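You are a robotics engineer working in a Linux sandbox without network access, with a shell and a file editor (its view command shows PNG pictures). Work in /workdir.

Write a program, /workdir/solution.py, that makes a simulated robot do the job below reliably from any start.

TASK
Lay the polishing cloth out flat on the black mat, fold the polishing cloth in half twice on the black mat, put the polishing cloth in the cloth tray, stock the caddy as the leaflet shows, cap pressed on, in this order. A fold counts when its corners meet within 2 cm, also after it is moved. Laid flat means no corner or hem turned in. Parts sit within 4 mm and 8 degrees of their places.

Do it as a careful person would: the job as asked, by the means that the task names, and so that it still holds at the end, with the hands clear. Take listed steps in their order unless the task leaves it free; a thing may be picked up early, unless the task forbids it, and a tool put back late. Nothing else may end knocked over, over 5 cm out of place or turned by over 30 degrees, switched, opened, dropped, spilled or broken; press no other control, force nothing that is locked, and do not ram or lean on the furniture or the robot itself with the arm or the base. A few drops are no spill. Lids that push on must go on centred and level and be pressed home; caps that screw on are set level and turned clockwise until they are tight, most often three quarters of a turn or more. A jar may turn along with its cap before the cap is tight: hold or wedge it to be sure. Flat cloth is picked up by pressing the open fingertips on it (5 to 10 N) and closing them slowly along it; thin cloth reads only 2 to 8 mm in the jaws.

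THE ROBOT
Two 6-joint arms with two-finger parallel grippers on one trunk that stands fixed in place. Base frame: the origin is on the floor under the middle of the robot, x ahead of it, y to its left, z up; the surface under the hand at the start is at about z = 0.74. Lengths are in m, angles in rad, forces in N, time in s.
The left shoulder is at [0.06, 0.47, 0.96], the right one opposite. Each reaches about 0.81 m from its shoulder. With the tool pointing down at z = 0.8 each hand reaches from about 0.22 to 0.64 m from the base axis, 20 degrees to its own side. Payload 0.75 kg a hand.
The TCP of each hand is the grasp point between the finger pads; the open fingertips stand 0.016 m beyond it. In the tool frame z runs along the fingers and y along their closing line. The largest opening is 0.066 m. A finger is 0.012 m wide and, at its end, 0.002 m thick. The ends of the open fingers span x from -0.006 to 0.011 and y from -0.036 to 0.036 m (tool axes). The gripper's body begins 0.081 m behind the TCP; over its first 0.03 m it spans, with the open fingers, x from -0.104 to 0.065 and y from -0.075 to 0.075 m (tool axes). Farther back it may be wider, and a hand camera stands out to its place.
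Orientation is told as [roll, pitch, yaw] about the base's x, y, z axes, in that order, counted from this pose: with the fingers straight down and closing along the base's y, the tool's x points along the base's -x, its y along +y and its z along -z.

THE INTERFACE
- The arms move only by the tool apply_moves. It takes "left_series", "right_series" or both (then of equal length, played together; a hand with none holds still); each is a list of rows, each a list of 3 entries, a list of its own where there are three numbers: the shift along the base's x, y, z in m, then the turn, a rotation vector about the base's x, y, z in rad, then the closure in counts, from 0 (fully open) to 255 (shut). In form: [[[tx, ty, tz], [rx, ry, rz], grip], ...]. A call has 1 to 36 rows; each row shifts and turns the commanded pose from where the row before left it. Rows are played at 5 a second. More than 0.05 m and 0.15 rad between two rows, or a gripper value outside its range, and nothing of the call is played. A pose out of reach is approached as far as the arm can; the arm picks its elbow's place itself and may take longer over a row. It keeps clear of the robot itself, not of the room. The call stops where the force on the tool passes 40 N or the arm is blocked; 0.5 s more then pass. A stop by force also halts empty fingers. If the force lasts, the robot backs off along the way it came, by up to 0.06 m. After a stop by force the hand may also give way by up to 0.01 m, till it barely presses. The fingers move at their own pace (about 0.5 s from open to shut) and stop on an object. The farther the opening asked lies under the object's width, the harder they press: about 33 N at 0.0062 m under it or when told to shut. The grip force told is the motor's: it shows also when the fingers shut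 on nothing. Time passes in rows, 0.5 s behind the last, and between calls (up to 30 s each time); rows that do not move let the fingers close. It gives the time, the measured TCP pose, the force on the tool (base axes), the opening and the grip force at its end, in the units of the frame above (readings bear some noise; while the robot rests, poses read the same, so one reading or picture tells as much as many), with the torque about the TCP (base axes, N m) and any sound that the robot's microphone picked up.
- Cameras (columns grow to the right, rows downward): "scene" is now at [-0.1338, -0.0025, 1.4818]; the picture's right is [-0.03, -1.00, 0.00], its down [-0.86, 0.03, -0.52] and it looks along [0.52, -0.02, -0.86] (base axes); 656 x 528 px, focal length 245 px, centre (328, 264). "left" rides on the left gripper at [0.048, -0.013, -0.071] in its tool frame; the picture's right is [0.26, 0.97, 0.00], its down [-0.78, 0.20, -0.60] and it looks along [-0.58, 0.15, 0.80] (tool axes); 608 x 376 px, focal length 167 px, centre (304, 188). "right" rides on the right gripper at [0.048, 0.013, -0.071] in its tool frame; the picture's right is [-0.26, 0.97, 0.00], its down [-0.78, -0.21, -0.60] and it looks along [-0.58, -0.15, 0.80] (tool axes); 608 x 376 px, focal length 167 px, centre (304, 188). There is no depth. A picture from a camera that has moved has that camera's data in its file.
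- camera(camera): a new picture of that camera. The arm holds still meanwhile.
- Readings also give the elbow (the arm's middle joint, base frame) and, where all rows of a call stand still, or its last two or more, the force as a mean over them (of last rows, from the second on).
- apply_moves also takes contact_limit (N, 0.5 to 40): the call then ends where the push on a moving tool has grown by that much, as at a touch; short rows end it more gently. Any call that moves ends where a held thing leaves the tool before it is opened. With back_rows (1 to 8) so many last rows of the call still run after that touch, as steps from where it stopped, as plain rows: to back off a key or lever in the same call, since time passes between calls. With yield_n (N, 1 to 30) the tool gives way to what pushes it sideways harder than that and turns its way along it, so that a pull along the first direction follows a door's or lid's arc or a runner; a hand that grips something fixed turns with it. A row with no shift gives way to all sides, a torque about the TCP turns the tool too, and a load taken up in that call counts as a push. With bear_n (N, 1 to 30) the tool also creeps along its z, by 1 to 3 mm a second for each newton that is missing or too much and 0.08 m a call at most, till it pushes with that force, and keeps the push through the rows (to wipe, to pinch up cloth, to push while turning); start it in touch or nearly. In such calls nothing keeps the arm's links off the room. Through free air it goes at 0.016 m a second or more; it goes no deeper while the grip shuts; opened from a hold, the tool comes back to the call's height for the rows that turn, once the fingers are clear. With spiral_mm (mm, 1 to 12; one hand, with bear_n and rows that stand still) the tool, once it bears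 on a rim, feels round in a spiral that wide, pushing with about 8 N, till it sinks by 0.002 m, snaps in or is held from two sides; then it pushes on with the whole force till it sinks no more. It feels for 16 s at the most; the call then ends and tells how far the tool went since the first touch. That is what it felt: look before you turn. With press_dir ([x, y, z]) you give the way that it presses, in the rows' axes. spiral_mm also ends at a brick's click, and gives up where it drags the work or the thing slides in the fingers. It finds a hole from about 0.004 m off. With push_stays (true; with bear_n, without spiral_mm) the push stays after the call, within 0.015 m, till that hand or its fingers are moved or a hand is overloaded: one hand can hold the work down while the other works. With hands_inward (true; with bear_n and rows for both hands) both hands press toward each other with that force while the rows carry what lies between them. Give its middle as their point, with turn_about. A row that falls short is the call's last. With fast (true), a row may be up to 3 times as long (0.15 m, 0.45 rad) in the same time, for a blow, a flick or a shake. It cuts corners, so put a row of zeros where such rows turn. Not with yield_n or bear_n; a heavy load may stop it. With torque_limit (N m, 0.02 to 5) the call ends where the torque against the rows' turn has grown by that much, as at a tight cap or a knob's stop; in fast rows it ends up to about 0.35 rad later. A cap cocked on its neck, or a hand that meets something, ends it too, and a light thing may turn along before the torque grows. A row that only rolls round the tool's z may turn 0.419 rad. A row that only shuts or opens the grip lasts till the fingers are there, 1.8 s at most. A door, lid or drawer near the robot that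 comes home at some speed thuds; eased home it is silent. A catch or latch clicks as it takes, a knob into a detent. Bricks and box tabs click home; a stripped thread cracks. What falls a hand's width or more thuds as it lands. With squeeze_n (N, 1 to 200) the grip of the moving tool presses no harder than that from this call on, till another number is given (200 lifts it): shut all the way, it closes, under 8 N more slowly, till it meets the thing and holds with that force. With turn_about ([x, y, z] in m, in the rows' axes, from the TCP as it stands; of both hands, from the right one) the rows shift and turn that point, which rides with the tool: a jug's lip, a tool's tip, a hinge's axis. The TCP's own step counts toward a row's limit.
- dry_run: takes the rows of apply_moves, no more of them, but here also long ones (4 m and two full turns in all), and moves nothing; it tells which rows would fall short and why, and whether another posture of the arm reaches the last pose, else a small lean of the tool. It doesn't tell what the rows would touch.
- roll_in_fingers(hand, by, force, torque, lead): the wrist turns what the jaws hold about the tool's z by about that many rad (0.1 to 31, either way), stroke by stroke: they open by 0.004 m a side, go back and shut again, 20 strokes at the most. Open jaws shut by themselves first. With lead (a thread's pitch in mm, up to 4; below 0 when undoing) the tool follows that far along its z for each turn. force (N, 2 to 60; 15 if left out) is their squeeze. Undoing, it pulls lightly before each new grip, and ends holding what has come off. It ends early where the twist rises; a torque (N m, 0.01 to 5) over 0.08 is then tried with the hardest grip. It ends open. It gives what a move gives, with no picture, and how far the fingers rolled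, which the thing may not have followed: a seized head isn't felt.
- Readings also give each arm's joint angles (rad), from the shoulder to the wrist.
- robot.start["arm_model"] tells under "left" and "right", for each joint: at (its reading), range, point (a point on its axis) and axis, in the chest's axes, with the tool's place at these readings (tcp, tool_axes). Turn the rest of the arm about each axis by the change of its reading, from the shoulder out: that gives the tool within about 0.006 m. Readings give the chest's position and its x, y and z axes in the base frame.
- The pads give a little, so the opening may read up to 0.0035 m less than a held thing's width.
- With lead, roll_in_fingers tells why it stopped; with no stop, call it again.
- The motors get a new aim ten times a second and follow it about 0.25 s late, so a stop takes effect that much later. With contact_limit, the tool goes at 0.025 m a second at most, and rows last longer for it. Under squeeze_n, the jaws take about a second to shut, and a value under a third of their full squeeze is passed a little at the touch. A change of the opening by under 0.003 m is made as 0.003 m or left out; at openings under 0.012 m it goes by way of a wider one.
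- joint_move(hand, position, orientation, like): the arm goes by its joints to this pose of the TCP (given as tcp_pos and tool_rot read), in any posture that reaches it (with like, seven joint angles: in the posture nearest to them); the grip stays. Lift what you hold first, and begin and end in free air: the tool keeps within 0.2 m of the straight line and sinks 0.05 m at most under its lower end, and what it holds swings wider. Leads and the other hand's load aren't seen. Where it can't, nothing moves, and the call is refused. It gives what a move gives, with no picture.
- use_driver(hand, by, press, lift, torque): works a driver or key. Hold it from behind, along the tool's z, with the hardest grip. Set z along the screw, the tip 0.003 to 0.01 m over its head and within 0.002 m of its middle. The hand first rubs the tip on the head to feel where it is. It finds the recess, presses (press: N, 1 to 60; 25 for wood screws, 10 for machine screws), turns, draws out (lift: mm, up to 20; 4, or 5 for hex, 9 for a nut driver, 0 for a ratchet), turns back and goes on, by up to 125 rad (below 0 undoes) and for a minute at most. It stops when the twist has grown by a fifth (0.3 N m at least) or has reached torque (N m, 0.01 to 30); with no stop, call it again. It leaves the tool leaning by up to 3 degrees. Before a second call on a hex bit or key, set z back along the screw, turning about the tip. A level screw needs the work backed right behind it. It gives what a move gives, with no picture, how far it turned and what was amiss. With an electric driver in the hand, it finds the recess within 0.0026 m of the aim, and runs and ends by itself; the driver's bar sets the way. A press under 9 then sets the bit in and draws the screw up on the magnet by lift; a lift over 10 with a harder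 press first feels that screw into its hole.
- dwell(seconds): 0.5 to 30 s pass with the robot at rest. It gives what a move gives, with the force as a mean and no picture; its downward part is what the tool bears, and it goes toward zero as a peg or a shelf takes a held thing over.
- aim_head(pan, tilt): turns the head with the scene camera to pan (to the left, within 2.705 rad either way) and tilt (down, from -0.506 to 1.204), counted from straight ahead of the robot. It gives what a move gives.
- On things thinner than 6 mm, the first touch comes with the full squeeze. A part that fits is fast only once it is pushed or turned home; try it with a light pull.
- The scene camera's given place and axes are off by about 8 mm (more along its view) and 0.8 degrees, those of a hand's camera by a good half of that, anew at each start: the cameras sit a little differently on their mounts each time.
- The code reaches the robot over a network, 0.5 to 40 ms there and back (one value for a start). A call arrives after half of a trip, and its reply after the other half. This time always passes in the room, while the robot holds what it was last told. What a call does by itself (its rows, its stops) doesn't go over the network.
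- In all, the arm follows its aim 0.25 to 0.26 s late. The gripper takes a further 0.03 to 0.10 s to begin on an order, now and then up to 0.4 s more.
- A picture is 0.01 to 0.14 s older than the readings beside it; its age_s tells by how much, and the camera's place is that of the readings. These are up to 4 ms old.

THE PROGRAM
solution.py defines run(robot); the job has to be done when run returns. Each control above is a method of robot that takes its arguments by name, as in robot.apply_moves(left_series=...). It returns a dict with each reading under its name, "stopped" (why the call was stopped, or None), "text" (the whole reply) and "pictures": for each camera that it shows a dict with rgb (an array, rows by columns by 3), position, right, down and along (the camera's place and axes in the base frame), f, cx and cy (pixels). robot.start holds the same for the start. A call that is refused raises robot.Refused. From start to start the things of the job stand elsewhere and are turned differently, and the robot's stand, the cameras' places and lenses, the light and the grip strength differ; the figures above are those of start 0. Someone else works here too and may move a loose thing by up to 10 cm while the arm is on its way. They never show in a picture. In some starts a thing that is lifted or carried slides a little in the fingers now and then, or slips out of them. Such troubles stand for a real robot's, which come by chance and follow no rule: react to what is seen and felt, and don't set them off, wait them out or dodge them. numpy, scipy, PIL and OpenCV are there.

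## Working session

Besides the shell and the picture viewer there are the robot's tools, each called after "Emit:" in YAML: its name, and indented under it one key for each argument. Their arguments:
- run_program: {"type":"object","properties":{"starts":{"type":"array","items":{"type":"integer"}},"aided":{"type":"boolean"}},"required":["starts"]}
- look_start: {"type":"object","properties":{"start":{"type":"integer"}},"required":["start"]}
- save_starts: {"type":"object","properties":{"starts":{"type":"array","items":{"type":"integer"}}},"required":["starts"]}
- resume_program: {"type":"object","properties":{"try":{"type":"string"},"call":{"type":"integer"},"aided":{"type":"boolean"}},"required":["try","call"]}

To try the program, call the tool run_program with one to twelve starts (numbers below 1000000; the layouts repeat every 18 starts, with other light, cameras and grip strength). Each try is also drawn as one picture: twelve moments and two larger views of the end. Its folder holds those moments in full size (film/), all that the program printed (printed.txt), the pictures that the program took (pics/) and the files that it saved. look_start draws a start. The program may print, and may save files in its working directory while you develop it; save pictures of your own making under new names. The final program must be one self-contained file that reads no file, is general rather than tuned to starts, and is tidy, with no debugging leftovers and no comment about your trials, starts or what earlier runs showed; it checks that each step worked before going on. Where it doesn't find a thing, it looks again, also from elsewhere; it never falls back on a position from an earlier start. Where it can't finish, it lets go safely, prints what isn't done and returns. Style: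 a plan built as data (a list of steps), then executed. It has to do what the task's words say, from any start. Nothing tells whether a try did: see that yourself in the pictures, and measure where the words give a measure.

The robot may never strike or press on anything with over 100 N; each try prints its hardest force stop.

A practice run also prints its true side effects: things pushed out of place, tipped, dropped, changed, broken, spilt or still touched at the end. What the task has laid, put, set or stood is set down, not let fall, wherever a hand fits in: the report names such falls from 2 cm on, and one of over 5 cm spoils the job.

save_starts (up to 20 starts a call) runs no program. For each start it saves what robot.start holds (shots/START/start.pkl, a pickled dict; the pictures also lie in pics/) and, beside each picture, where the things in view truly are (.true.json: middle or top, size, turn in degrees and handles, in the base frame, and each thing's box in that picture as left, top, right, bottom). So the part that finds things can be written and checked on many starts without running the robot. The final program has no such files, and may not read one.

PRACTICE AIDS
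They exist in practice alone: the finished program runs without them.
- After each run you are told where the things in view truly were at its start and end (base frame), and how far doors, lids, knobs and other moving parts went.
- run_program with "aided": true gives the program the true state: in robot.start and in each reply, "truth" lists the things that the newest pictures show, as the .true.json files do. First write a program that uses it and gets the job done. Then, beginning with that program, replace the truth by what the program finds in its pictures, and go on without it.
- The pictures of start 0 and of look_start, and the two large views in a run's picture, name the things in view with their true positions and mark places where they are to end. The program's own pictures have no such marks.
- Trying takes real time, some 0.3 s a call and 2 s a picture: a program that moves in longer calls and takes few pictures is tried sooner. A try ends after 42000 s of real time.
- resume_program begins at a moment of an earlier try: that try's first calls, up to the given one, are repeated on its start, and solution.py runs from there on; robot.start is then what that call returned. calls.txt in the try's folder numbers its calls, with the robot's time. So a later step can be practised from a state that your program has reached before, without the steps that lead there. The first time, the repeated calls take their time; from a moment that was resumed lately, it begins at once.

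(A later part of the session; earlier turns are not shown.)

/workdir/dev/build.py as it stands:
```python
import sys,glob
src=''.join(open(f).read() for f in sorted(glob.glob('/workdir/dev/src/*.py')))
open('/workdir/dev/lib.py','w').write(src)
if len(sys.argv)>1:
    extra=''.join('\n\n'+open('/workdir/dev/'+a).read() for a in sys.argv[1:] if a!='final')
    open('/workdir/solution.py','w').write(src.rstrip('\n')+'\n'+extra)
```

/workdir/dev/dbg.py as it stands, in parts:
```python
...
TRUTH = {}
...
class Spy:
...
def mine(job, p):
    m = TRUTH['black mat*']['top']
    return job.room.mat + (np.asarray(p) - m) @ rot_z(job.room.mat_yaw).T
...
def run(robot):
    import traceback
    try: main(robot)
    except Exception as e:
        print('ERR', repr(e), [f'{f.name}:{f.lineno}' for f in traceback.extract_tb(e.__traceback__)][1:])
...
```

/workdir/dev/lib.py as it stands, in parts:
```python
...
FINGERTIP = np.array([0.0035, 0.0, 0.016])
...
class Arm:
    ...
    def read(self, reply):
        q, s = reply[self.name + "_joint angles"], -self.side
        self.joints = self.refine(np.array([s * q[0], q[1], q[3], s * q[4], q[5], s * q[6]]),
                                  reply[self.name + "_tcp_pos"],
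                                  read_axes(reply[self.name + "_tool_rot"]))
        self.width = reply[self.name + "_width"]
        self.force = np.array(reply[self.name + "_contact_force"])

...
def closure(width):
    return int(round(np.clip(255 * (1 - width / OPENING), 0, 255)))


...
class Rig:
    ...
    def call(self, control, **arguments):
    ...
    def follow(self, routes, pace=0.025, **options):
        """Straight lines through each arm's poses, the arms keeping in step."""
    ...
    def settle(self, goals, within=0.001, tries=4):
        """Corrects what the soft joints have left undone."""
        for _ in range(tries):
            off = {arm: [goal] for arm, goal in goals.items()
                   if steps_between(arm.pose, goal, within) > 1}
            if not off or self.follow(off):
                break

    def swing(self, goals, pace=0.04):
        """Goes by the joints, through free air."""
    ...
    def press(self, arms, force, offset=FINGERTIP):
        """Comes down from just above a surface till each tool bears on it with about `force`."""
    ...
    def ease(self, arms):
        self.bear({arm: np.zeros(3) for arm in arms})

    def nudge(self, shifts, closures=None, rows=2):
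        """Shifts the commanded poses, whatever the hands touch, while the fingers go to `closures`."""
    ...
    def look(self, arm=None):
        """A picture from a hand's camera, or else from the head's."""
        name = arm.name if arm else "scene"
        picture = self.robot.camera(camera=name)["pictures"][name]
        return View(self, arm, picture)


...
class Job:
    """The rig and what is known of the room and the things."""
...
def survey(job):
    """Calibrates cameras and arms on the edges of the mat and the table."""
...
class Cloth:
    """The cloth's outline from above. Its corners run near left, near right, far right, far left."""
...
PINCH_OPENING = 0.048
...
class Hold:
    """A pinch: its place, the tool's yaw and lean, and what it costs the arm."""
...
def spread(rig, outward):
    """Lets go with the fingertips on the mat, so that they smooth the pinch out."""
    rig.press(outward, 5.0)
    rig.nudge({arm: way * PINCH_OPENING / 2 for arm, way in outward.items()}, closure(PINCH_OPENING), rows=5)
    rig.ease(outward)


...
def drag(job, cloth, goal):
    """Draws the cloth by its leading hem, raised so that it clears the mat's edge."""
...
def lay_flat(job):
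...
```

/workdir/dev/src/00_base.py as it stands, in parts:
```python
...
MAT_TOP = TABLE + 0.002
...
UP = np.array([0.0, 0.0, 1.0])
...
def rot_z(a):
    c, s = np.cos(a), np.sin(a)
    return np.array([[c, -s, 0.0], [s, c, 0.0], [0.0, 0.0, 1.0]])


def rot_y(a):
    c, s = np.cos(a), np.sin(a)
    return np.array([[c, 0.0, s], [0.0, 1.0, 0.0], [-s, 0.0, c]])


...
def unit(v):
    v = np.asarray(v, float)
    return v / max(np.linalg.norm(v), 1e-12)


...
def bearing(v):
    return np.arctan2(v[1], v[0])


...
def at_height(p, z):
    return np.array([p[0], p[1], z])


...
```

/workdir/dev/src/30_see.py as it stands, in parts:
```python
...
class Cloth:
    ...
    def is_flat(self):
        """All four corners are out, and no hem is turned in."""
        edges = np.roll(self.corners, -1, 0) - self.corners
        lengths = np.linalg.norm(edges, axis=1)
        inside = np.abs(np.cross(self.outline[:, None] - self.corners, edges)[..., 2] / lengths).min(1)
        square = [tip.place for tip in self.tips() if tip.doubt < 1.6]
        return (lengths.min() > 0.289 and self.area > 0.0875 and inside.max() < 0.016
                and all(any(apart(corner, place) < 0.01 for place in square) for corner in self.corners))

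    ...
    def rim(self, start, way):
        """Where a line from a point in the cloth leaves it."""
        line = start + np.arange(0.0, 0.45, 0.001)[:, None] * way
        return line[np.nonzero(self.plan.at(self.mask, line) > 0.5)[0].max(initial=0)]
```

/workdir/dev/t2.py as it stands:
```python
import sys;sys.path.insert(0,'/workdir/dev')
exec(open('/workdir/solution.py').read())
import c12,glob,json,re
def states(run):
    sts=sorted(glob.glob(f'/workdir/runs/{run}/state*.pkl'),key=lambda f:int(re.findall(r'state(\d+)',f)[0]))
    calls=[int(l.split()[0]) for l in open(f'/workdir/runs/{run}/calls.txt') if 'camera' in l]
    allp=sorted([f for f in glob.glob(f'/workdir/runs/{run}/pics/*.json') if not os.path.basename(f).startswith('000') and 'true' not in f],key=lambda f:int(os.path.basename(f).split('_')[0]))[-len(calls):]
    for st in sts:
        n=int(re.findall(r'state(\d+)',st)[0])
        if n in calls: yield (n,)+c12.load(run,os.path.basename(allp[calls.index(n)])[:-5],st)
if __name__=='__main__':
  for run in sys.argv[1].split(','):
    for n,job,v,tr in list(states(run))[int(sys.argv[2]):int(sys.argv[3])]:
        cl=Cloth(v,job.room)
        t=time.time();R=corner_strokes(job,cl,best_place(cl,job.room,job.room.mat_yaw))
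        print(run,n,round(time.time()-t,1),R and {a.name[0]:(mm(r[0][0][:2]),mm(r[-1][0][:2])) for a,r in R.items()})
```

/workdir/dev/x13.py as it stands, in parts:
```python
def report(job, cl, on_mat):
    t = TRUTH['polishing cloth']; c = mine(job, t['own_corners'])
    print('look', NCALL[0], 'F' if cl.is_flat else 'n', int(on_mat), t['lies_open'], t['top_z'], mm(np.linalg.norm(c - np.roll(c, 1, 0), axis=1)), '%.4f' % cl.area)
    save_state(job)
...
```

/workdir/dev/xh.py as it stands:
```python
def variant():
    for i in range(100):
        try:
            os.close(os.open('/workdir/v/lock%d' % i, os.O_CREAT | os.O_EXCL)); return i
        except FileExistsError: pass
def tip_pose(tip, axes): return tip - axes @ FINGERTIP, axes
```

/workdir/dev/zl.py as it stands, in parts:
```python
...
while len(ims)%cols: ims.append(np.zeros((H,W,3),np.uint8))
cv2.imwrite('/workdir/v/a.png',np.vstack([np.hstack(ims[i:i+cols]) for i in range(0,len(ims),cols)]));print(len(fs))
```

Emit:
run_program:
  starts: [0,2,17,5,7,8,9,11,13,14]
  aided: true

```text
start 0: the program ran to its end; ended at 220 s after 137 calls; force stops 0; side effects: lens cloth is still touched; picture: runs/020_start0/film.png
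truly, at the start (base frame, m): polishing cloth middle [0.363, 0.294, 0.754], its own corners [[0.311, 0.366, 0.741], [0.277, 0.201, 0.745], [0.458, 0.208, 0.755], [0.456, 0.375, 0.741]], 37% lying open; black mat top [0.455, -0.05, 0.742], turned -90.0 degrees; cloth tray top [0.365, -0.395, 0.744], turned -90.0 degrees; cleaning caddy middle [0.516, 0.227, 0.757], turned -81.0 degrees; dropper bottle middle [0.533, -0.288, 0.78], turned 96.0 degrees; dust blower middle [0.644, -0.338, 0.797], turned 45.0 degrees; swab tube middle [0.545, -0.378, 0.78], turned -37.0 degrees; dropper cap middle [0.367, -0.574, 0.75], turned 5.0 degrees; cloth tray middle [0.365, -0.395, 0.752], turned -90.0 degrees
truly, at the end (base frame, m): polishing cloth middle [0.425, -0.051, 0.744], its own corners [[0.269, 0.101, 0.743], [0.275, -0.196, 0.744], [0.565, -0.201, 0.745], [0.57, 0.1, 0.743]], 99% lying open; black mat top [0.455, -0.05, 0.742], turned -90.0 degrees; cloth tray top [0.365, -0.395, 0.744], turned -90.0 degrees; cleaning caddy middle [0.516, 0.227, 0.757], turned -81.0 degrees; dropper bottle middle [0.533, -0.288, 0.78], turned 96.0 degrees; dust blower middle [0.644, -0.338, 0.797], turned 45.0 degrees; swab tube middle [0.545, -0.378, 0.78], turned -37.0 degrees; dropper cap middle [0.367, -0.574, 0.75], turned 5.0 degrees; cloth tray middle [0.365, -0.395, 0.752], turned -90.0 degrees; leaflet middle [0.833, 0.037, 0.873], turned -92.0 degrees
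look 37 n 0 0.37 0.78 [145, 169, 181, 168] 0.0326
  pinch l w8.3
look 57 n 0 0.8 0.772 [280, 233, 220, 296] 0.0671
  edge 2 [-27, 19, 94, 17] share 1.00 [15, 16]
  stroke [3, 2] [('r', [0, 6, 3]), ('l', [-3, -1, 3])]
look 70 n 1 0.99 0.757 [299, 288, 290, 298] 0.0852
  edge 1 [-4, 9, 5, 1] share 1.00 [14, 17]
  stroke [5, 3] [('l', [2, 0, 5]), ('r', [-2, 2, 3])]
look 84 n 1 0.99 0.753 [299, 298, 289, 299] 0.0868
  edge 2 [-3, 3, 6, 1] share 1.00 [14, 17]
  stroke [3, 3] [('r', [-3, 4, 3]), ('l', [-3, -3, 3])]
look 95 n 1 0.99 0.752 [298, 298, 293, 300] 0.0874
  edge 2 [-2, 2, 4, 1] share 1.00 [16, 14]
  stroke [3, 4] [('r', [-1, 1, 3]), ('l', [-5, -3, 3])]
look 106 n 1 1.0 0.751 [294, 298, 295, 300] 0.0869
  edge 2 [-2, 5, 6, -2] share 1.00 [17, 16]
  stroke [3, 3] [('r', [0, 5, 3]), ('l', [-4, -3, 4])]
look 119 n 1 0.99 0.752 [300, 299, 291, 298] 0.0873
  edge 1 [-1, 4, 0, 3] share 1.00 [14, 17]
  stroke [5, 3] [('l', [4, 0, 5]), ('r', [-1, 2, 3])]
look 129 n 1 0.99 0.752 [300, 298, 289, 298] 0.0870
  edge 1 [-2, 4, 3, 2] share 1.00 [14, 16]
  stroke [5, 3] [('l', [1, 2, 5]), ('r', [-3, 2, 3])]
ERR Failed('the cloth does not lie flat') ['main:1155', 'lay_flat:1047']

start 2: the program ran to its end; ended at 236 s after 148 calls; force stops 0; side effects: none; picture: runs/020_start2/film.png
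truly, at the start (base frame, m): polishing cloth middle [0.363, 0.294, 0.754], its own corners [[0.311, 0.366, 0.741], [0.277, 0.201, 0.745], [0.458, 0.208, 0.755], [0.456, 0.375, 0.741]], 37% lying open; black mat top [0.455, -0.05, 0.742], turned -90.0 degrees; cloth tray top [0.396, -0.436, 0.744], turned -90.0 degrees; cleaning caddy middle [0.557, 0.181, 0.757], turned -103.0 degrees; dropper bottle middle [0.67, -0.318, 0.78], turned 177.0 degrees; dust blower middle [0.609, -0.573, 0.797], turned 76.0 degrees; swab tube middle [0.404, -0.581, 0.78], turned -71.0 degrees; dropper cap middle [0.636, -0.372, 0.75], turned -178.0 degrees; cloth tray middle [0.396, -0.436, 0.752], turned -90.0 degrees
truly, at the end (base frame, m): polishing cloth middle [0.43, -0.078, 0.744], its own corners [[0.277, 0.079, 0.743], [0.277, -0.221, 0.745], [0.566, -0.229, 0.751], [0.577, 0.07, 0.743]], 100% lying open; black mat top [0.455, -0.05, 0.742], turned -90.0 degrees; cloth tray top [0.396, -0.436, 0.744], turned -90.0 degrees; cleaning caddy middle [0.557, 0.181, 0.757], turned -103.0 degrees; dropper bottle middle [0.67, -0.318, 0.78], turned 177.0 degrees; dust blower middle [0.609, -0.573, 0.797], turned 76.0 degrees; swab tube middle [0.404, -0.581, 0.78], turned -71.0 degrees; dropper cap middle [0.636, -0.372, 0.75], turned -178.0 degrees; cloth tray middle [0.396, -0.436, 0.752], turned -90.0 degrees
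look 37 n 0 0.37 0.78 [145, 169, 181, 168] 0.0330
  pinch l w2.8
look 56 n 0 0.78 0.77 [266, 221, 248, 296] 0.0671
  edge 1 [-40, 60, 96, -17] share 0.80 [14, 16]
  stroke [4, 2] [('l', [4, 4, 6]), ('r', [-7, 4, 2])]
look 69 n 0 0.92 0.763 [303, 249, 278, 299] 0.0796
  edge 2 [-35, 16, 51, 13] share 1.00 [16, 14]
  stroke [2, 2] [('r', [-4, 5, 2]), ('l', [-6, -8, 3])]
look 81 n 1 0.98 0.758 [301, 281, 295, 294] 0.0857
  edge 2 [-14, 9, 13, 4] share 1.00 [15, 15]
  stroke [2, 3] [('r', [-5, 4, 2]), ('l', [-8, -6, 3])]
look 96 n 1 0.98 0.758 [299, 285, 295, 300] 0.0866
  edge 2 [-7, 7, 7, 1] share 1.00 [16, 13]
  stroke [2, 3] [('r', [-1, 3, 2]), ('l', [-2, -2, 4])]
look 108 n 1 0.99 0.754 [299, 292, 292, 299] 0.0871
  edge 2 [-4, 6, 8, -2] share 1.00 [15, 14]
  stroke [2, 3] [('r', [-6, 3, 2]), ('l', [-2, -1, 4])]
look 122 n 1 0.99 0.751 [300, 295, 288, 297] 0.0873
  edge 2 [-1, 6, 3, -2] share 1.00 [16, 15]
  stroke [2, 4] [('r', [-5, 1, 2]), ('l', [0, -3, 4])]
look 137 n 1 0.98 0.752 [297, 295, 288, 300] 0.0869
  edge 0 [3, 7, -1, -1] share 1.00 [16, 14]
  stroke [2, 3] [('l', [4, 6, 2]), ('r', [0, 5, 3])]
ERR Failed('the cloth does not lie flat') ['main:1155', 'lay_flat:1047']

start 17: the program ran to its end; ended at 239 s after 147 calls; force stops 0; side effects: none; picture: runs/020_start17/film.png
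truly, at the start (base frame, m): polishing cloth middle [0.363, 0.294, 0.754], its own corners [[0.311, 0.366, 0.741], [0.277, 0.201, 0.745], [0.458, 0.208, 0.755], [0.456, 0.375, 0.741]], 37% lying open; black mat top [0.455, -0.05, 0.742], turned -90.0 degrees; cloth tray top [0.405, -0.427, 0.744], turned -105.0 degrees; cleaning caddy middle [0.559, 0.204, 0.757], turned 107.0 degrees; dropper bottle middle [0.753, -0.406, 0.78], turned -103.0 degrees; dust blower middle [0.599, -0.289, 0.797], turned 49.0 degrees; swab tube middle [0.665, -0.5, 0.78], turned 71.0 degrees; dropper cap middle [0.749, -0.347, 0.75], turned 21.0 degrees; cloth tray middle [0.405, -0.427, 0.752], turned -105.0 degrees
truly, at the end (base frame, m): polishing cloth middle [0.41, -0.06, 0.745], its own corners [[0.329, 0.096, 0.743], [0.335, -0.204, 0.745], [0.355, -0.214, 0.743], [0.343, 0.087, 0.743]], 52% lying open; black mat top [0.455, -0.05, 0.742], turned -90.0 degrees; cloth tray top [0.405, -0.427, 0.744], turned -105.0 degrees; cleaning caddy middle [0.559, 0.204, 0.757], turned 107.0 degrees; dropper bottle middle [0.753, -0.406, 0.78], turned -103.0 degrees; dust blower middle [0.599, -0.289, 0.797], turned 49.0 degrees; swab tube middle [0.665, -0.5, 0.78], turned 71.0 degrees; dropper cap middle [0.749, -0.347, 0.75], turned 21.0 degrees; cloth tray middle [0.405, -0.427, 0.752], turned -105.0 degrees
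look 37 n 0 0.37 0.78 [145, 169, 181, 168] 0.0320
  pinch l w2.2
look 58 n 0 0.79 0.77 [256, 234, 252, 296] 0.0672
  edge 1 [-35, 54, 83, -18] share 1.00 [15, 17]
  stroke [3, 3] [('l', [5, 1, 4]), ('r', [-3, 4, 3])]
look 72 n 0 0.97 0.762 [301, 280, 289, 299] 0.0840
  edge 2 [-31, 2, 35, 9] share 1.00 [16, 16]
  stroke [3, 2] [('r', [2, 7, 3]), ('l', [-1, -5, 4])]
look 85 n 1 1.0 0.75 [299, 298, 293, 298] 0.0872
  edge 2 [-3, 6, 7, -5] share 1.00 [17, 16]
  stroke [3, 4] [('r', [-2, 2, 3]), ('l', [-4, -2, 3])]
look 100 n 1 1.0 0.751 [295, 297, 298, 298] 0.0869
  edge 1 [-2, 8, 5, -5] share 0.95 [14, 16]
  stroke [4, 3] [('l', [2, 2, 5]), ('r', [-2, 2, 3])]
look 110 n 1 1.0 0.751 [302, 296, 290, 299] 0.0870
  edge 2 [-4, 4, 5, 0] share 1.00 [17, 16]
  stroke [3, 3] [('r', [-2, 3, 3]), ('l', [-4, -5, 4])]
look 122 F 1 1.0 0.751 [298, 298, 295, 300] 0.0876
  pinch l w2.2 r w2.2
  span 0.264 5
fold1 147 0.771 [[20, -10, -2], [14, -9, 0]]
   [165, 314]

start 5: the program ran to its end; ended at 169 s after 103 calls; force stops 0; side effects: none; picture: runs/020_start5/film.png
truly, at the start (base frame, m): polishing cloth middle [0.409, 0.319, 0.741], its own corners [[0.254, 0.477, 0.741], [0.251, 0.175, 0.741], [0.555, 0.167, 0.742], [0.558, 0.467, 0.741]], 100% lying open; black mat top [0.455, -0.05, 0.742], turned -90.0 degrees; cloth tray top [0.38, -0.397, 0.744], turned -94.0 degrees; cleaning caddy middle [0.594, 0.324, 0.756], turned 98.0 degrees; dropper bottle middle [0.705, -0.269, 0.78], turned 14.0 degrees; dust blower middle [0.714, -0.375, 0.797], turned 174.0 degrees; swab tube middle [0.567, -0.531, 0.78], turned 108.0 degrees; dropper cap middle [0.612, -0.306, 0.75], turned 33.0 degrees; cloth tray middle [0.38, -0.397, 0.752], turned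 -94.0 degrees
truly, at the end (base frame, m): polishing cloth middle [0.407, -0.048, 0.744], its own corners [[0.329, 0.109, 0.744], [0.331, -0.194, 0.743], [0.34, -0.196, 0.743], [0.341, 0.103, 0.743]], 53% lying open; black mat top [0.455, -0.05, 0.742], turned -90.0 degrees; cloth tray top [0.38, -0.397, 0.744], turned -94.0 degrees; cleaning caddy middle [0.594, 0.324, 0.756], turned 98.0 degrees; dropper bottle middle [0.705, -0.269, 0.78], turned 14.0 degrees; dust blower middle [0.714, -0.375, 0.797], turned 174.0 degrees; swab tube middle [0.567, -0.531, 0.78], turned 108.0 degrees; dropper cap middle [0.612, -0.306, 0.75], turned 33.0 degrees; cloth tray middle [0.38, -0.397, 0.752], turned -94.0 degrees
look 37 n 0 1.0 0.756 [304, 302, 304, 300] 0.0929
  pinch l w2.9
look 56 n 0 0.95 0.76 [265, 301, 294, 302] 0.0845
  edge 1 [-7, 146, 25, -145] share 1.00 [14, 16]
  stroke [3, 4] [('l', [10, 4, 4]), ('r', [-7, 5, 3])]
look 69 F 0 1.0 0.747 [304, 301, 301, 301] 0.0907
  edge 1 [3, 30, 3, -27] share 1.00 [15, 14]
  stroke [4, 3] [('l', [-5, 1, 5]), ('r', [-6, 1, 3])]
look 82 F 1 1.0 0.749 [304, 301, 298, 302] 0.0898
  pinch l w2.3 r w2.3
  span 0.267 6
fold1 103 0.757 [[9, -2, 0], [12, -6, -1]]
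   [162, 313]

start 7: the program ran to its end; ended at 166 s after 104 calls; force stops 0; side effects: none; picture: runs/020_start7/film.png
truly, at the start (base frame, m): polishing cloth middle [0.383, 0.274, 0.742], its own corners [[0.263, 0.46, 0.741], [0.201, 0.164, 0.74], [0.495, 0.096, 0.744], [0.547, 0.388, 0.775]], 100% lying open; black mat top [0.455, -0.05, 0.742], turned -90.0 degrees; cloth tray top [0.373, -0.416, 0.744], turned -93.0 degrees; cleaning caddy middle [0.571, 0.316, 0.756], turned 100.0 degrees; dropper bottle middle [0.59, -0.338, 0.78], turned 133.0 degrees; dust blower middle [0.572, -0.589, 0.797], turned -32.0 degrees; swab tube middle [0.599, -0.509, 0.78], turned -102.0 degrees; dropper cap middle [0.652, -0.345, 0.75], turned -81.0 degrees; cloth tray middle [0.373, -0.416, 0.752], turned -93.0 degrees
truly, at the end (base frame, m): polishing cloth middle [0.407, -0.046, 0.744], its own corners [[0.328, 0.109, 0.743], [0.333, -0.193, 0.744], [0.343, -0.195, 0.743], [0.341, 0.104, 0.743]], 53% lying open; black mat top [0.455, -0.05, 0.742], turned -90.0 degrees; cloth tray top [0.373, -0.416, 0.744], turned -93.0 degrees; cleaning caddy middle [0.571, 0.316, 0.756], turned 100.0 degrees; dropper bottle middle [0.59, -0.338, 0.78], turned 133.0 degrees; dust blower middle [0.572, -0.589, 0.797], turned -32.0 degrees; swab tube middle [0.599, -0.509, 0.78], turned -102.0 degrees; dropper cap middle [0.652, -0.345, 0.75], turned -81.0 degrees; cloth tray middle [0.373, -0.416, 0.752], turned -93.0 degrees
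look 37 n 0 1.0 0.775 [295, 302, 302, 298] 0.0912
  pinch l w2.2
look 58 n 0 0.97 0.759 [271, 302, 292, 302] 0.0836
  edge 1 [-18, 149, 60, -141] share 1.00 [31, 14]
  stroke [3, 3] [('l', [5, 4, 5]), ('r', [-2, 8, 3])]
look 69 F 0 1.0 0.747 [304, 303, 300, 302] 0.0902
  edge 2 [-37, 22, 39, -21] share 1.00 [14, 14]
  stroke [3, 3] [('r', [-6, 3, 3]), ('l', [-3, -3, 4])]
look 82 F 1 1.0 0.749 [304, 302, 297, 301] 0.0896
  pinch l w2.2 r w2.4
  span 0.265 7
fold1 104 0.758 [[10, -2, -1], [13, -5, 0]]
   [161, 311]

start 8: the program ran to its end; ended at 166 s after 109 calls; force stops 0; side effects: none; picture: runs/020_start8/film.png
truly, at the start (base frame, m): polishing cloth middle [0.363, 0.347, 0.741], its own corners [[0.224, 0.52, 0.741], [0.193, 0.219, 0.736], [0.493, 0.181, 0.742], [0.525, 0.482, 0.741]], 100% lying open; black mat top [0.455, -0.05, 0.742], turned -90.0 degrees; cloth tray top [0.375, -0.396, 0.744], turned -87.0 degrees; cleaning caddy middle [0.609, 0.339, 0.756], turned 52.0 degrees; dropper bottle middle [0.566, -0.418, 0.78], turned 56.0 degrees; dust blower middle [0.505, -0.565, 0.797], turned -72.0 degrees; swab tube middle [0.727, -0.376, 0.78], turned 8.0 degrees; dropper cap middle [0.556, -0.346, 0.75], turned 36.0 degrees; cloth tray middle [0.375, -0.396, 0.752], turned -87.0 degrees
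truly, at the end (base frame, m): polishing cloth middle [0.41, -0.053, 0.744], its own corners [[0.334, 0.104, 0.744], [0.332, -0.199, 0.744], [0.344, -0.201, 0.743], [0.344, 0.098, 0.743]], 52% lying open; black mat top [0.455, -0.05, 0.742], turned -90.0 degrees; cloth tray top [0.375, -0.396, 0.744], turned -87.0 degrees; cleaning caddy middle [0.609, 0.339, 0.756], turned 52.0 degrees; dropper bottle middle [0.566, -0.418, 0.78], turned 56.0 degrees; dust blower middle [0.505, -0.565, 0.797], turned -72.0 degrees; swab tube middle [0.727, -0.376, 0.78], turned 8.0 degrees; dropper cap middle [0.556, -0.346, 0.75], turned 36.0 degrees; cloth tray middle [0.375, -0.396, 0.752], turned -87.0 degrees
look 37 n 0 1.0 0.742 [303, 303, 302, 303] 0.0890
  pinch l w2.2
look 52 n 0 0.89 0.766 [230, 300, 283, 301] 0.0772
  edge 1 [-30, 149, 84, -147] share 1.00 [34, 15]
  stroke [3, 4] [('l', [7, 3, 6]), ('r', [-3, 8, 4])]
look 67 n 0 1.0 0.746 [304, 298, 301, 302] 0.0874
  edge 2 [-54, 1, 66, 0] share 1.00 [15, 15]
  stroke [4, 1] [('r', [-3, 4, 4]), ('l', [-9, -10, 1])]
look 78 F 0 1.0 0.747 [304, 302, 300, 303] 0.0908
  edge 2 [-25, -12, 21, 14] share 1.00 [14, 13]
  stroke [4, 2] [('r', [-5, 4, 4]), ('l', [-4, -1, 2])]
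look 88 F 1 1.0 0.749 [302, 302, 298, 301] 0.0899
  pinch l w2.2 r w2.1
  span 0.267 7
fold1 109 0.757 [[12, -2, -1], [10, -6, -1]]
   [160, 312]

start 9: the program ran to its end; ended at 151 s after 100 calls; force stops 0; side effects: none; picture: runs/020_start9/film.png
truly, at the start (base frame, m): polishing cloth middle [0.35, 0.335, 0.74], its own corners [[0.223, 0.517, 0.741], [0.19, 0.22, 0.706], [0.468, 0.161, 0.743], [0.521, 0.458, 0.741]], 100% lying open; black mat top [0.455, -0.05, 0.742], turned -90.0 degrees; cloth tray top [0.394, -0.402, 0.744], turned -95.0 degrees; cleaning caddy middle [0.578, 0.24, 0.756], turned -138.0 degrees; dropper bottle middle [0.579, -0.333, 0.78], turned -178.0 degrees; dust blower middle [0.579, -0.467, 0.797], turned 62.0 degrees; swab tube middle [0.652, -0.556, 0.78], turned -134.0 degrees; dropper cap middle [0.582, -0.547, 0.75], turned -125.0 degrees; cloth tray middle [0.394, -0.402, 0.752], turned -95.0 degrees
truly, at the end (base frame, m): polishing cloth middle [0.409, -0.051, 0.744], its own corners [[0.331, 0.107, 0.744], [0.331, -0.196, 0.743], [0.348, -0.202, 0.743], [0.343, 0.099, 0.743]], 52% lying open; black mat top [0.455, -0.05, 0.742], turned -90.0 degrees; cloth tray top [0.394, -0.402, 0.744], turned -95.0 degrees; cleaning caddy middle [0.578, 0.24, 0.756], turned -138.0 degrees; dropper bottle middle [0.579, -0.333, 0.78], turned -178.0 degrees; dust blower middle [0.579, -0.467, 0.797], turned 62.0 degrees; swab tube middle [0.652, -0.556, 0.78], turned -134.0 degrees; dropper cap middle [0.582, -0.547, 0.75], turned -125.0 degrees; cloth tray middle [0.394, -0.402, 0.752], turned -95.0 degrees
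look 37 n 0 1.0 0.743 [304, 301, 287, 302] 0.0860
  pinch l w2.1
look 59 n 0 0.92 0.77 [253, 302, 276, 301] 0.0784
  edge 1 [-35, 147, 95, -143] share 1.00 [36, 14]
  stroke [2, 4] [('l', [15, 6, 5]), ('r', [-5, 14, 3])]
look 69 n 0 1.0 0.746 [298, 302, 299, 302] 0.0833
  edge 2 [-56, 6, 79, -2] share 1.00 [15, 14]
  stroke [3, 2] [('r', [-9, 2, 3]), ('l', [-5, -8, 3])]
look 80 F 1 1.0 0.746 [303, 303, 299, 302] 0.0899
   [call 88 stopped: stopped in row 6 (left hand): the held thing left the tool; the commanded pose is now the measured one]
  pinch l w2.3 r w2.3
  span 0.265 5
fold1 100 0.766 [[17, -6, 0], [12, -8, -1]]
   [163, 313]

start 11: the program ran to its end; ended at 154 s after 102 calls; force stops 0; side effects: none; picture: runs/020_start11/film.png
truly, at the start (base frame, m): polishing cloth middle [0.35, 0.292, 0.74], its own corners [[0.216, 0.469, 0.741], [0.188, 0.169, 0.713], [0.475, 0.123, 0.742], [0.516, 0.422, 0.741]], 100% lying open; black mat top [0.455, -0.1, 0.742], turned -90.0 degrees; cloth tray top [0.373, -0.461, 0.744], turned -88.0 degrees; cleaning caddy middle [0.615, 0.242, 0.756], turned -178.0 degrees; dropper bottle middle [0.527, -0.577, 0.78], turned 100.0 degrees; dust blower middle [0.695, -0.478, 0.797], turned -38.0 degrees; swab tube middle [0.597, -0.456, 0.78], turned -54.0 degrees; dropper cap middle [0.632, -0.402, 0.75], turned -170.0 degrees; cloth tray middle [0.373, -0.461, 0.752], turned -88.0 degrees
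truly, at the end (base frame, m): polishing cloth middle [0.407, -0.097, 0.744], its own corners [[0.329, 0.06, 0.743], [0.331, -0.243, 0.744], [0.338, -0.244, 0.743], [0.344, 0.055, 0.743]], 53% lying open; black mat top [0.455, -0.1, 0.742], turned -90.0 degrees; cloth tray top [0.373, -0.461, 0.744], turned -88.0 degrees; cleaning caddy middle [0.615, 0.242, 0.756], turned -178.0 degrees; dropper bottle middle [0.527, -0.577, 0.78], turned 100.0 degrees; dust blower middle [0.695, -0.478, 0.797], turned -38.0 degrees; swab tube middle [0.597, -0.456, 0.78], turned -54.0 degrees; dropper cap middle [0.632, -0.402, 0.75], turned -170.0 degrees; cloth tray middle [0.373, -0.461, 0.752], turned -88.0 degrees
look 37 n 0 1.0 0.743 [304, 303, 292, 302] 0.0857
  pinch l w2.2
look 56 n 0 0.96 0.767 [276, 302, 281, 303] 0.0825
  edge 1 [-45, 137, 83, -133] share 0.80 [35, 13]
  stroke [2, 4] [('l', [10, 7, 5]), ('r', [-5, 9, 3])]
look 69 n 0 1.0 0.746 [304, 301, 300, 302] 0.0857
  edge 2 [-55, 30, 75, -26] share 1.00 [14, 13]
  stroke [4, 2] [('r', [-4, 2, 4]), ('l', [-2, -4, 4])]
look 83 F 1 1.0 0.748 [304, 303, 298, 302] 0.0904
   [call 90 stopped: stopped in row 6 (right hand): the held thing left the tool; the commanded pose is now the measured one]
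  pinch l w2.4 r w2.6
  span 0.265 6
fold1 102 0.758 [[7, -1, -1], [15, -5, 0]]
   [165, 313]

start 13: the program ran to its end; ended at 159 s after 101 calls; force stops 0; side effects: none; picture: runs/020_start13/film.png
truly, at the start (base frame, m): polishing cloth middle [0.355, 0.367, 0.74], its own corners [[0.24, 0.557, 0.741], [0.191, 0.264, 0.702], [0.462, 0.185, 0.742], [0.533, 0.479, 0.741]], 100% lying open; black mat top [0.455, -0.05, 0.742], turned -90.0 degrees; cloth tray top [0.408, -0.308, 0.745], turned 87.0 degrees; cleaning caddy middle [0.537, 0.284, 0.756], turned -101.0 degrees; dropper bottle middle [0.512, -0.464, 0.78], turned 158.0 degrees; dust blower middle [0.656, -0.552, 0.797], turned 6.0 degrees; swab tube middle [0.441, -0.505, 0.78], turned -87.0 degrees; dropper cap middle [0.684, -0.435, 0.75], turned 91.0 degrees; cloth tray middle [0.408, -0.308, 0.753], turned 87.0 degrees
truly, at the end (base frame, m): polishing cloth middle [0.417, -0.022, 0.745], its own corners [[0.335, 0.138, 0.743], [0.338, -0.165, 0.743], [0.377, -0.181, 0.743], [0.345, 0.119, 0.743]], 53% lying open; black mat top [0.455, -0.05, 0.742], turned -90.0 degrees; cloth tray top [0.408, -0.308, 0.745], turned 87.0 degrees; cleaning caddy middle [0.537, 0.284, 0.756], turned -101.0 degrees; dropper bottle middle [0.512, -0.464, 0.78], turned 158.0 degrees; dust blower middle [0.656, -0.552, 0.797], turned 6.0 degrees; swab tube middle [0.441, -0.505, 0.78], turned -87.0 degrees; dropper cap middle [0.684, -0.435, 0.75], turned 91.0 degrees; cloth tray middle [0.408, -0.308, 0.753], turned 87.0 degrees
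look 37 n 0 1.0 0.743 [303, 300, 285, 302] 0.0863
  pinch l w2.0
look 53 n 0 0.92 0.77 [224, 302, 298, 303] 0.0776
  edge 1 [-32, 154, 96, -153] share 1.00 [33, 15]
  stroke [2, 3] [('l', [12, 1, 4]), ('r', [-6, 8, 3])]
look 67 n 0 1.0 0.746 [302, 300, 299, 302] 0.0843
  edge 2 [-59, 1, 80, 1] share 1.00 [15, 16]
  stroke [3, 2] [('r', [-2, 5, 3]), ('l', [-7, -2, 2])]
look 80 F 1 1.0 0.746 [304, 303, 300, 300] 0.0890
  pinch l w2.4 r w2.0
  span 0.261 6
fold1 101 0.769 [[39, -15, 0], [10, -19, 0]]
   [175, 318]

start 14: the program ran to its end; ended at 161 s after 105 calls; force stops 0; side effects: none; picture: runs/020_start14/film.png
truly, at the start (base frame, m): polishing cloth middle [0.339, 0.299, 0.74], its own corners [[0.195, 0.463, 0.726], [0.191, 0.161, 0.712], [0.479, 0.142, 0.745], [0.492, 0.444, 0.741]], 100% lying open; black mat top [0.455, -0.05, 0.742], turned -90.0 degrees; cloth tray top [0.373, -0.397, 0.744], turned -94.0 degrees; cleaning caddy middle [0.558, 0.228, 0.757], turned 66.0 degrees; dropper bottle middle [0.442, -0.601, 0.78], turned -68.0 degrees; dust blower middle [0.59, -0.461, 0.797], turned 141.0 degrees; swab tube middle [0.623, -0.374, 0.78], turned 97.0 degrees; dropper cap middle [0.529, -0.528, 0.75], turned -117.0 degrees; cloth tray middle [0.373, -0.397, 0.752], turned -94.0 degrees
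truly, at the end (base frame, m): polishing cloth middle [0.407, -0.051, 0.744], its own corners [[0.331, 0.106, 0.744], [0.331, -0.197, 0.745], [0.337, -0.197, 0.743], [0.344, 0.101, 0.743]], 53% lying open; black mat top [0.455, -0.05, 0.742], turned -90.0 degrees; cloth tray top [0.373, -0.397, 0.744], turned -94.0 degrees; cleaning caddy middle [0.558, 0.228, 0.757], turned 66.0 degrees; dropper bottle middle [0.442, -0.601, 0.78], turned -68.0 degrees; dust blower middle [0.59, -0.461, 0.797], turned 141.0 degrees; swab tube middle [0.623, -0.374, 0.78], turned 97.0 degrees; dropper cap middle [0.529, -0.528, 0.75], turned -117.0 degrees; cloth tray middle [0.373, -0.397, 0.752], turned -94.0 degrees
look 37 n 0 1.0 0.745 [298, 302, 291, 302] 0.0815
  pinch l w2.3
look 55 n 0 1.0 0.748 [304, 302, 290, 303] 0.0837
  edge 1 [-55, 132, 81, -129] share 1.00 [35, 14]
  stroke [2, 3] [('l', [12, 4, 5]), ('r', [-7, 7, 3])]
look 69 n 0 1.0 0.746 [300, 302, 298, 302] 0.0841
  edge 2 [-56, 1, 82, -1] share 1.00 [14, 14]
  stroke [3, 2] [('r', [-3, 3, 3]), ('l', [-3, -4, 3])]
look 83 F 1 1.0 0.747 [303, 304, 297, 299] 0.0890
  pinch l w2.3 r w2.0
  span 0.263 5
fold1 105 0.758 [[6, 0, -2], [13, -5, -1]]
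   [163, 311]
```

```bash
cd /workdir
cat > dev/c13.py <<'E'
# c13.py run:i[:j],run:i ... top-down cloth at saved states (python slice of states), true corners in red
import sys
exec(open('/workdir/dev/t2.py').read().split("if __name__")[0])
out=[]
for spec in sys.argv[1].split(','):
    run,*ij=spec.split(':');S=list(states(run))
    for n,job,v,tr in (S[int(ij[0]):int(ij[1]) if ij[1] else None] if len(ij)>1 else [S[int(ij[0])]]):
        cl=Cloth(v,job.room);im=cl.plan.rgb.clip(0,255).astype(np.uint8).copy()
        px=lambda p:tuple(((p[:2]-cl.plan.low)/cl.plan.step)[::-1].round().astype(int).tolist())
        m=tr['black mat*']['top'];c=job.room.mat+(np.array(tr['polishing cloth']['own_corners'])-m)@rot_z(job.room.mat_yaw).T
        for p in c: cv2.circle(im,px(p),3,(255,0,0),1)
        u,w=px(cl.centre);im=cv2.getRectSubPix(im,(370,370),(float(u),float(w)))[::-1,::-1].copy()
        cv2.putText(im,f'{run[9:]}:{n} '+('F' if cl.is_flat else 'n'),(4,14),0,.5,(255,0,0),1);out.append(im)
C=min(5,len(out))
while len(out)%C: out.append(out[0]*0)
cv2.imwrite('/workdir/v/a.png',np.vstack([np.hstack(out[i:i+C]) for i in range(0,len(out),C)])[...,::-1])
E
cd dev; python3 c13.py 020_start0:2,020_start0:-1,020_start2:-1,020_start17:-2,020_start17:-1,020_start13:-2,020_start13:-1,020_start9:-1,020_start5:-1,020_start14:-1
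```

```text
(no output)
```

View /workdir/v/a.png

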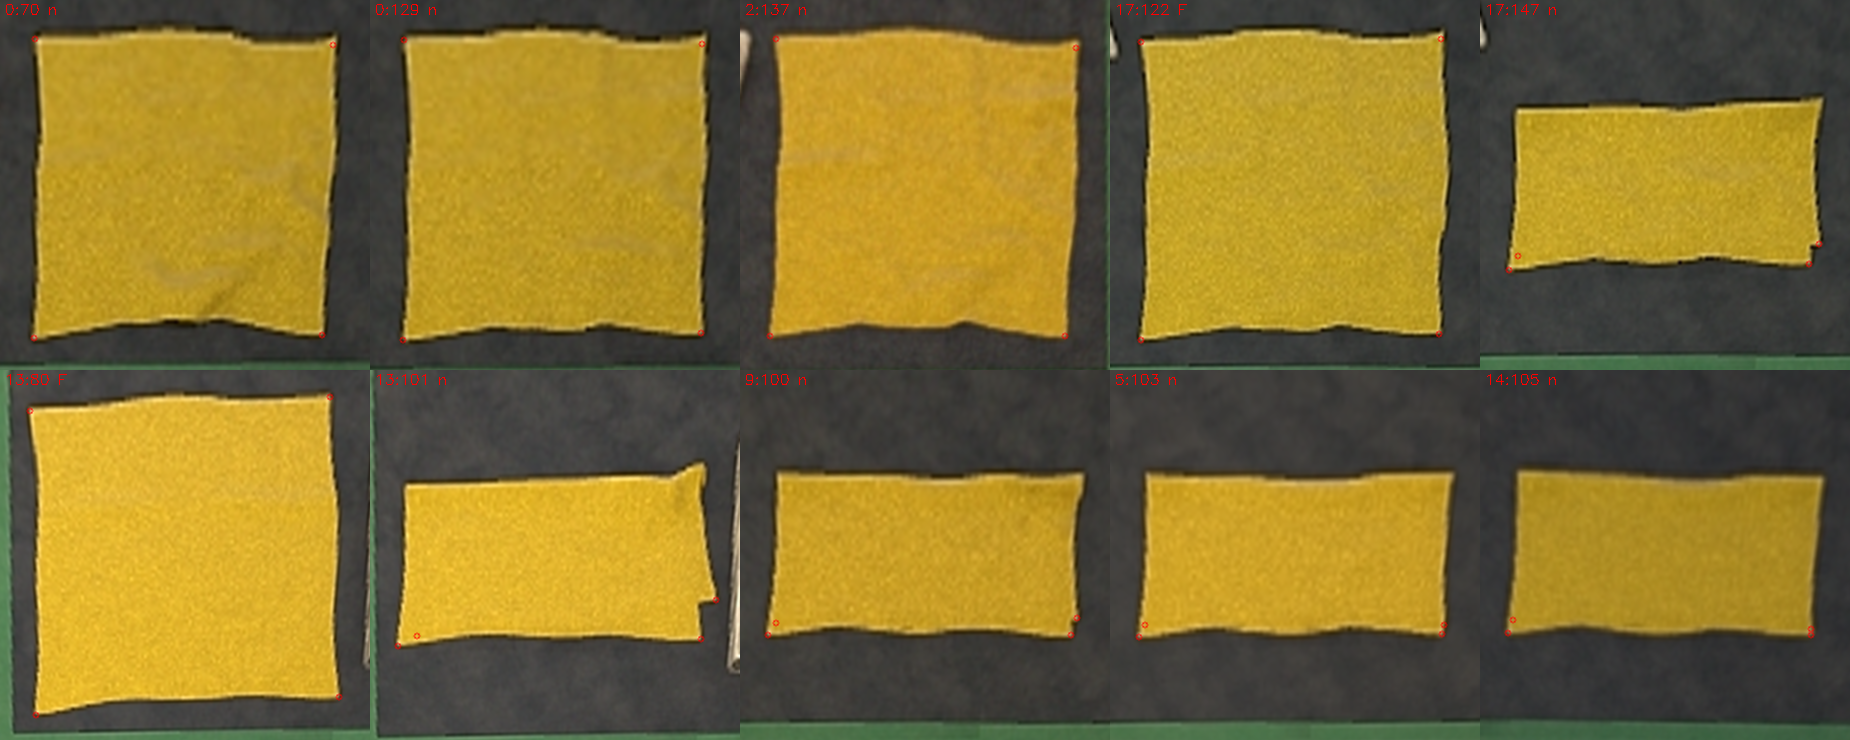

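```bash
cd /workdir; python3 - <<'E'
s=open('dev/src/30_see.py').read()
s=s.replace("lengths.min() > 0.289 and self.area > 0.0875","lengths.min() > 0.285 and self.area > 0.086")
open('dev/src/30_see.py','w').write(s)
E
cat > dev/x14.py <<'E'
def report(job, cl, on_mat): pass
def main(robot):
    global note
    V = variant(); F = (8.0, 14.0)[V % 2]; print('force', F)
    job = Job(Spy(robot)); rig = job.rig
    note = lambda *a: None
    survey(job)
    for roll in (0, -1, 1, -2, 2, 0, -.5, .5):
        cloth = lay_flat(job)
        c0 = mine(job, TRUTH['polishing cloth']['own_corners'])
        nl, nr, fr, fl = cloth.corners
        sides = (nl + fl) / 2, (nr + fr) / 2
        line = unit(sides[0] - sides[1])
        holds = [Hold(arm, at_height(cloth.rim(side - 0.03 * arm.side * line, arm.side * line), MAT_TOP) - 0.022 * arm.side * line, bearing(-arm.side * line), 0.35) for arm, side in zip(rig.arms.values(), sides)]
        def pose(h, z):
            axes = rot_y(np.radians(roll)) @ h.pose()[1]
            return h.point + z * UP - axes @ FINGERTIP, axes
        for h in holds: h.arm.grip = closure(PINCH_OPENING)
        rig.swing({h.arm: pose(h, .08) for h in holds})
        low = {h.arm: pose(h, .007) for h in holds}
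        rig.follow({a: [p] for a, p in low.items()}, .018); rig.settle(low, .001, 3)
        r0 = rig.call('dwell', seconds=.5)
        rig.press(low, F)
        r1 = rig.call('dwell', seconds=.5)
        tilt = lambda a: np.degrees(-a.pose[1][2, 1] * np.sign(a.pose[1][0, 1]))
        pre = [(tilt(h.arm), h.arm.force[2], r1[h.arm.name + '_torque'][1] - r0[h.arm.name + '_torque'][1], (h.arm.tip - h.point)[0] * 1e3) for h in holds]
        rig.nudge({a: 0 * UP for a in low}, 255, rows=7)
        rig.ease(low); rig.look()
        c1 = mine(job, TRUTH['polishing cloth']['own_corners']); d = (c1 - c0)[:, 0] * 1e3
        print(roll, ' | '.join('t%.1f f%.0f T%.2f x%.0f>%.0f w%.1f n%.0f f%.0f' % (*p, (h.arm.tip - h.point)[0] * 1e3, h.arm.width * 1e3, d[i], -d[j]) for p, h, (i, j) in zip(pre, holds, ((0, 3), (1, 2)))))
        spread(rig, {a: 0 * UP for a in low})
E
rm -f v/lock*; python3 dev/build.py dbg.py xh.py x14.py
```

```text
(no output)
```

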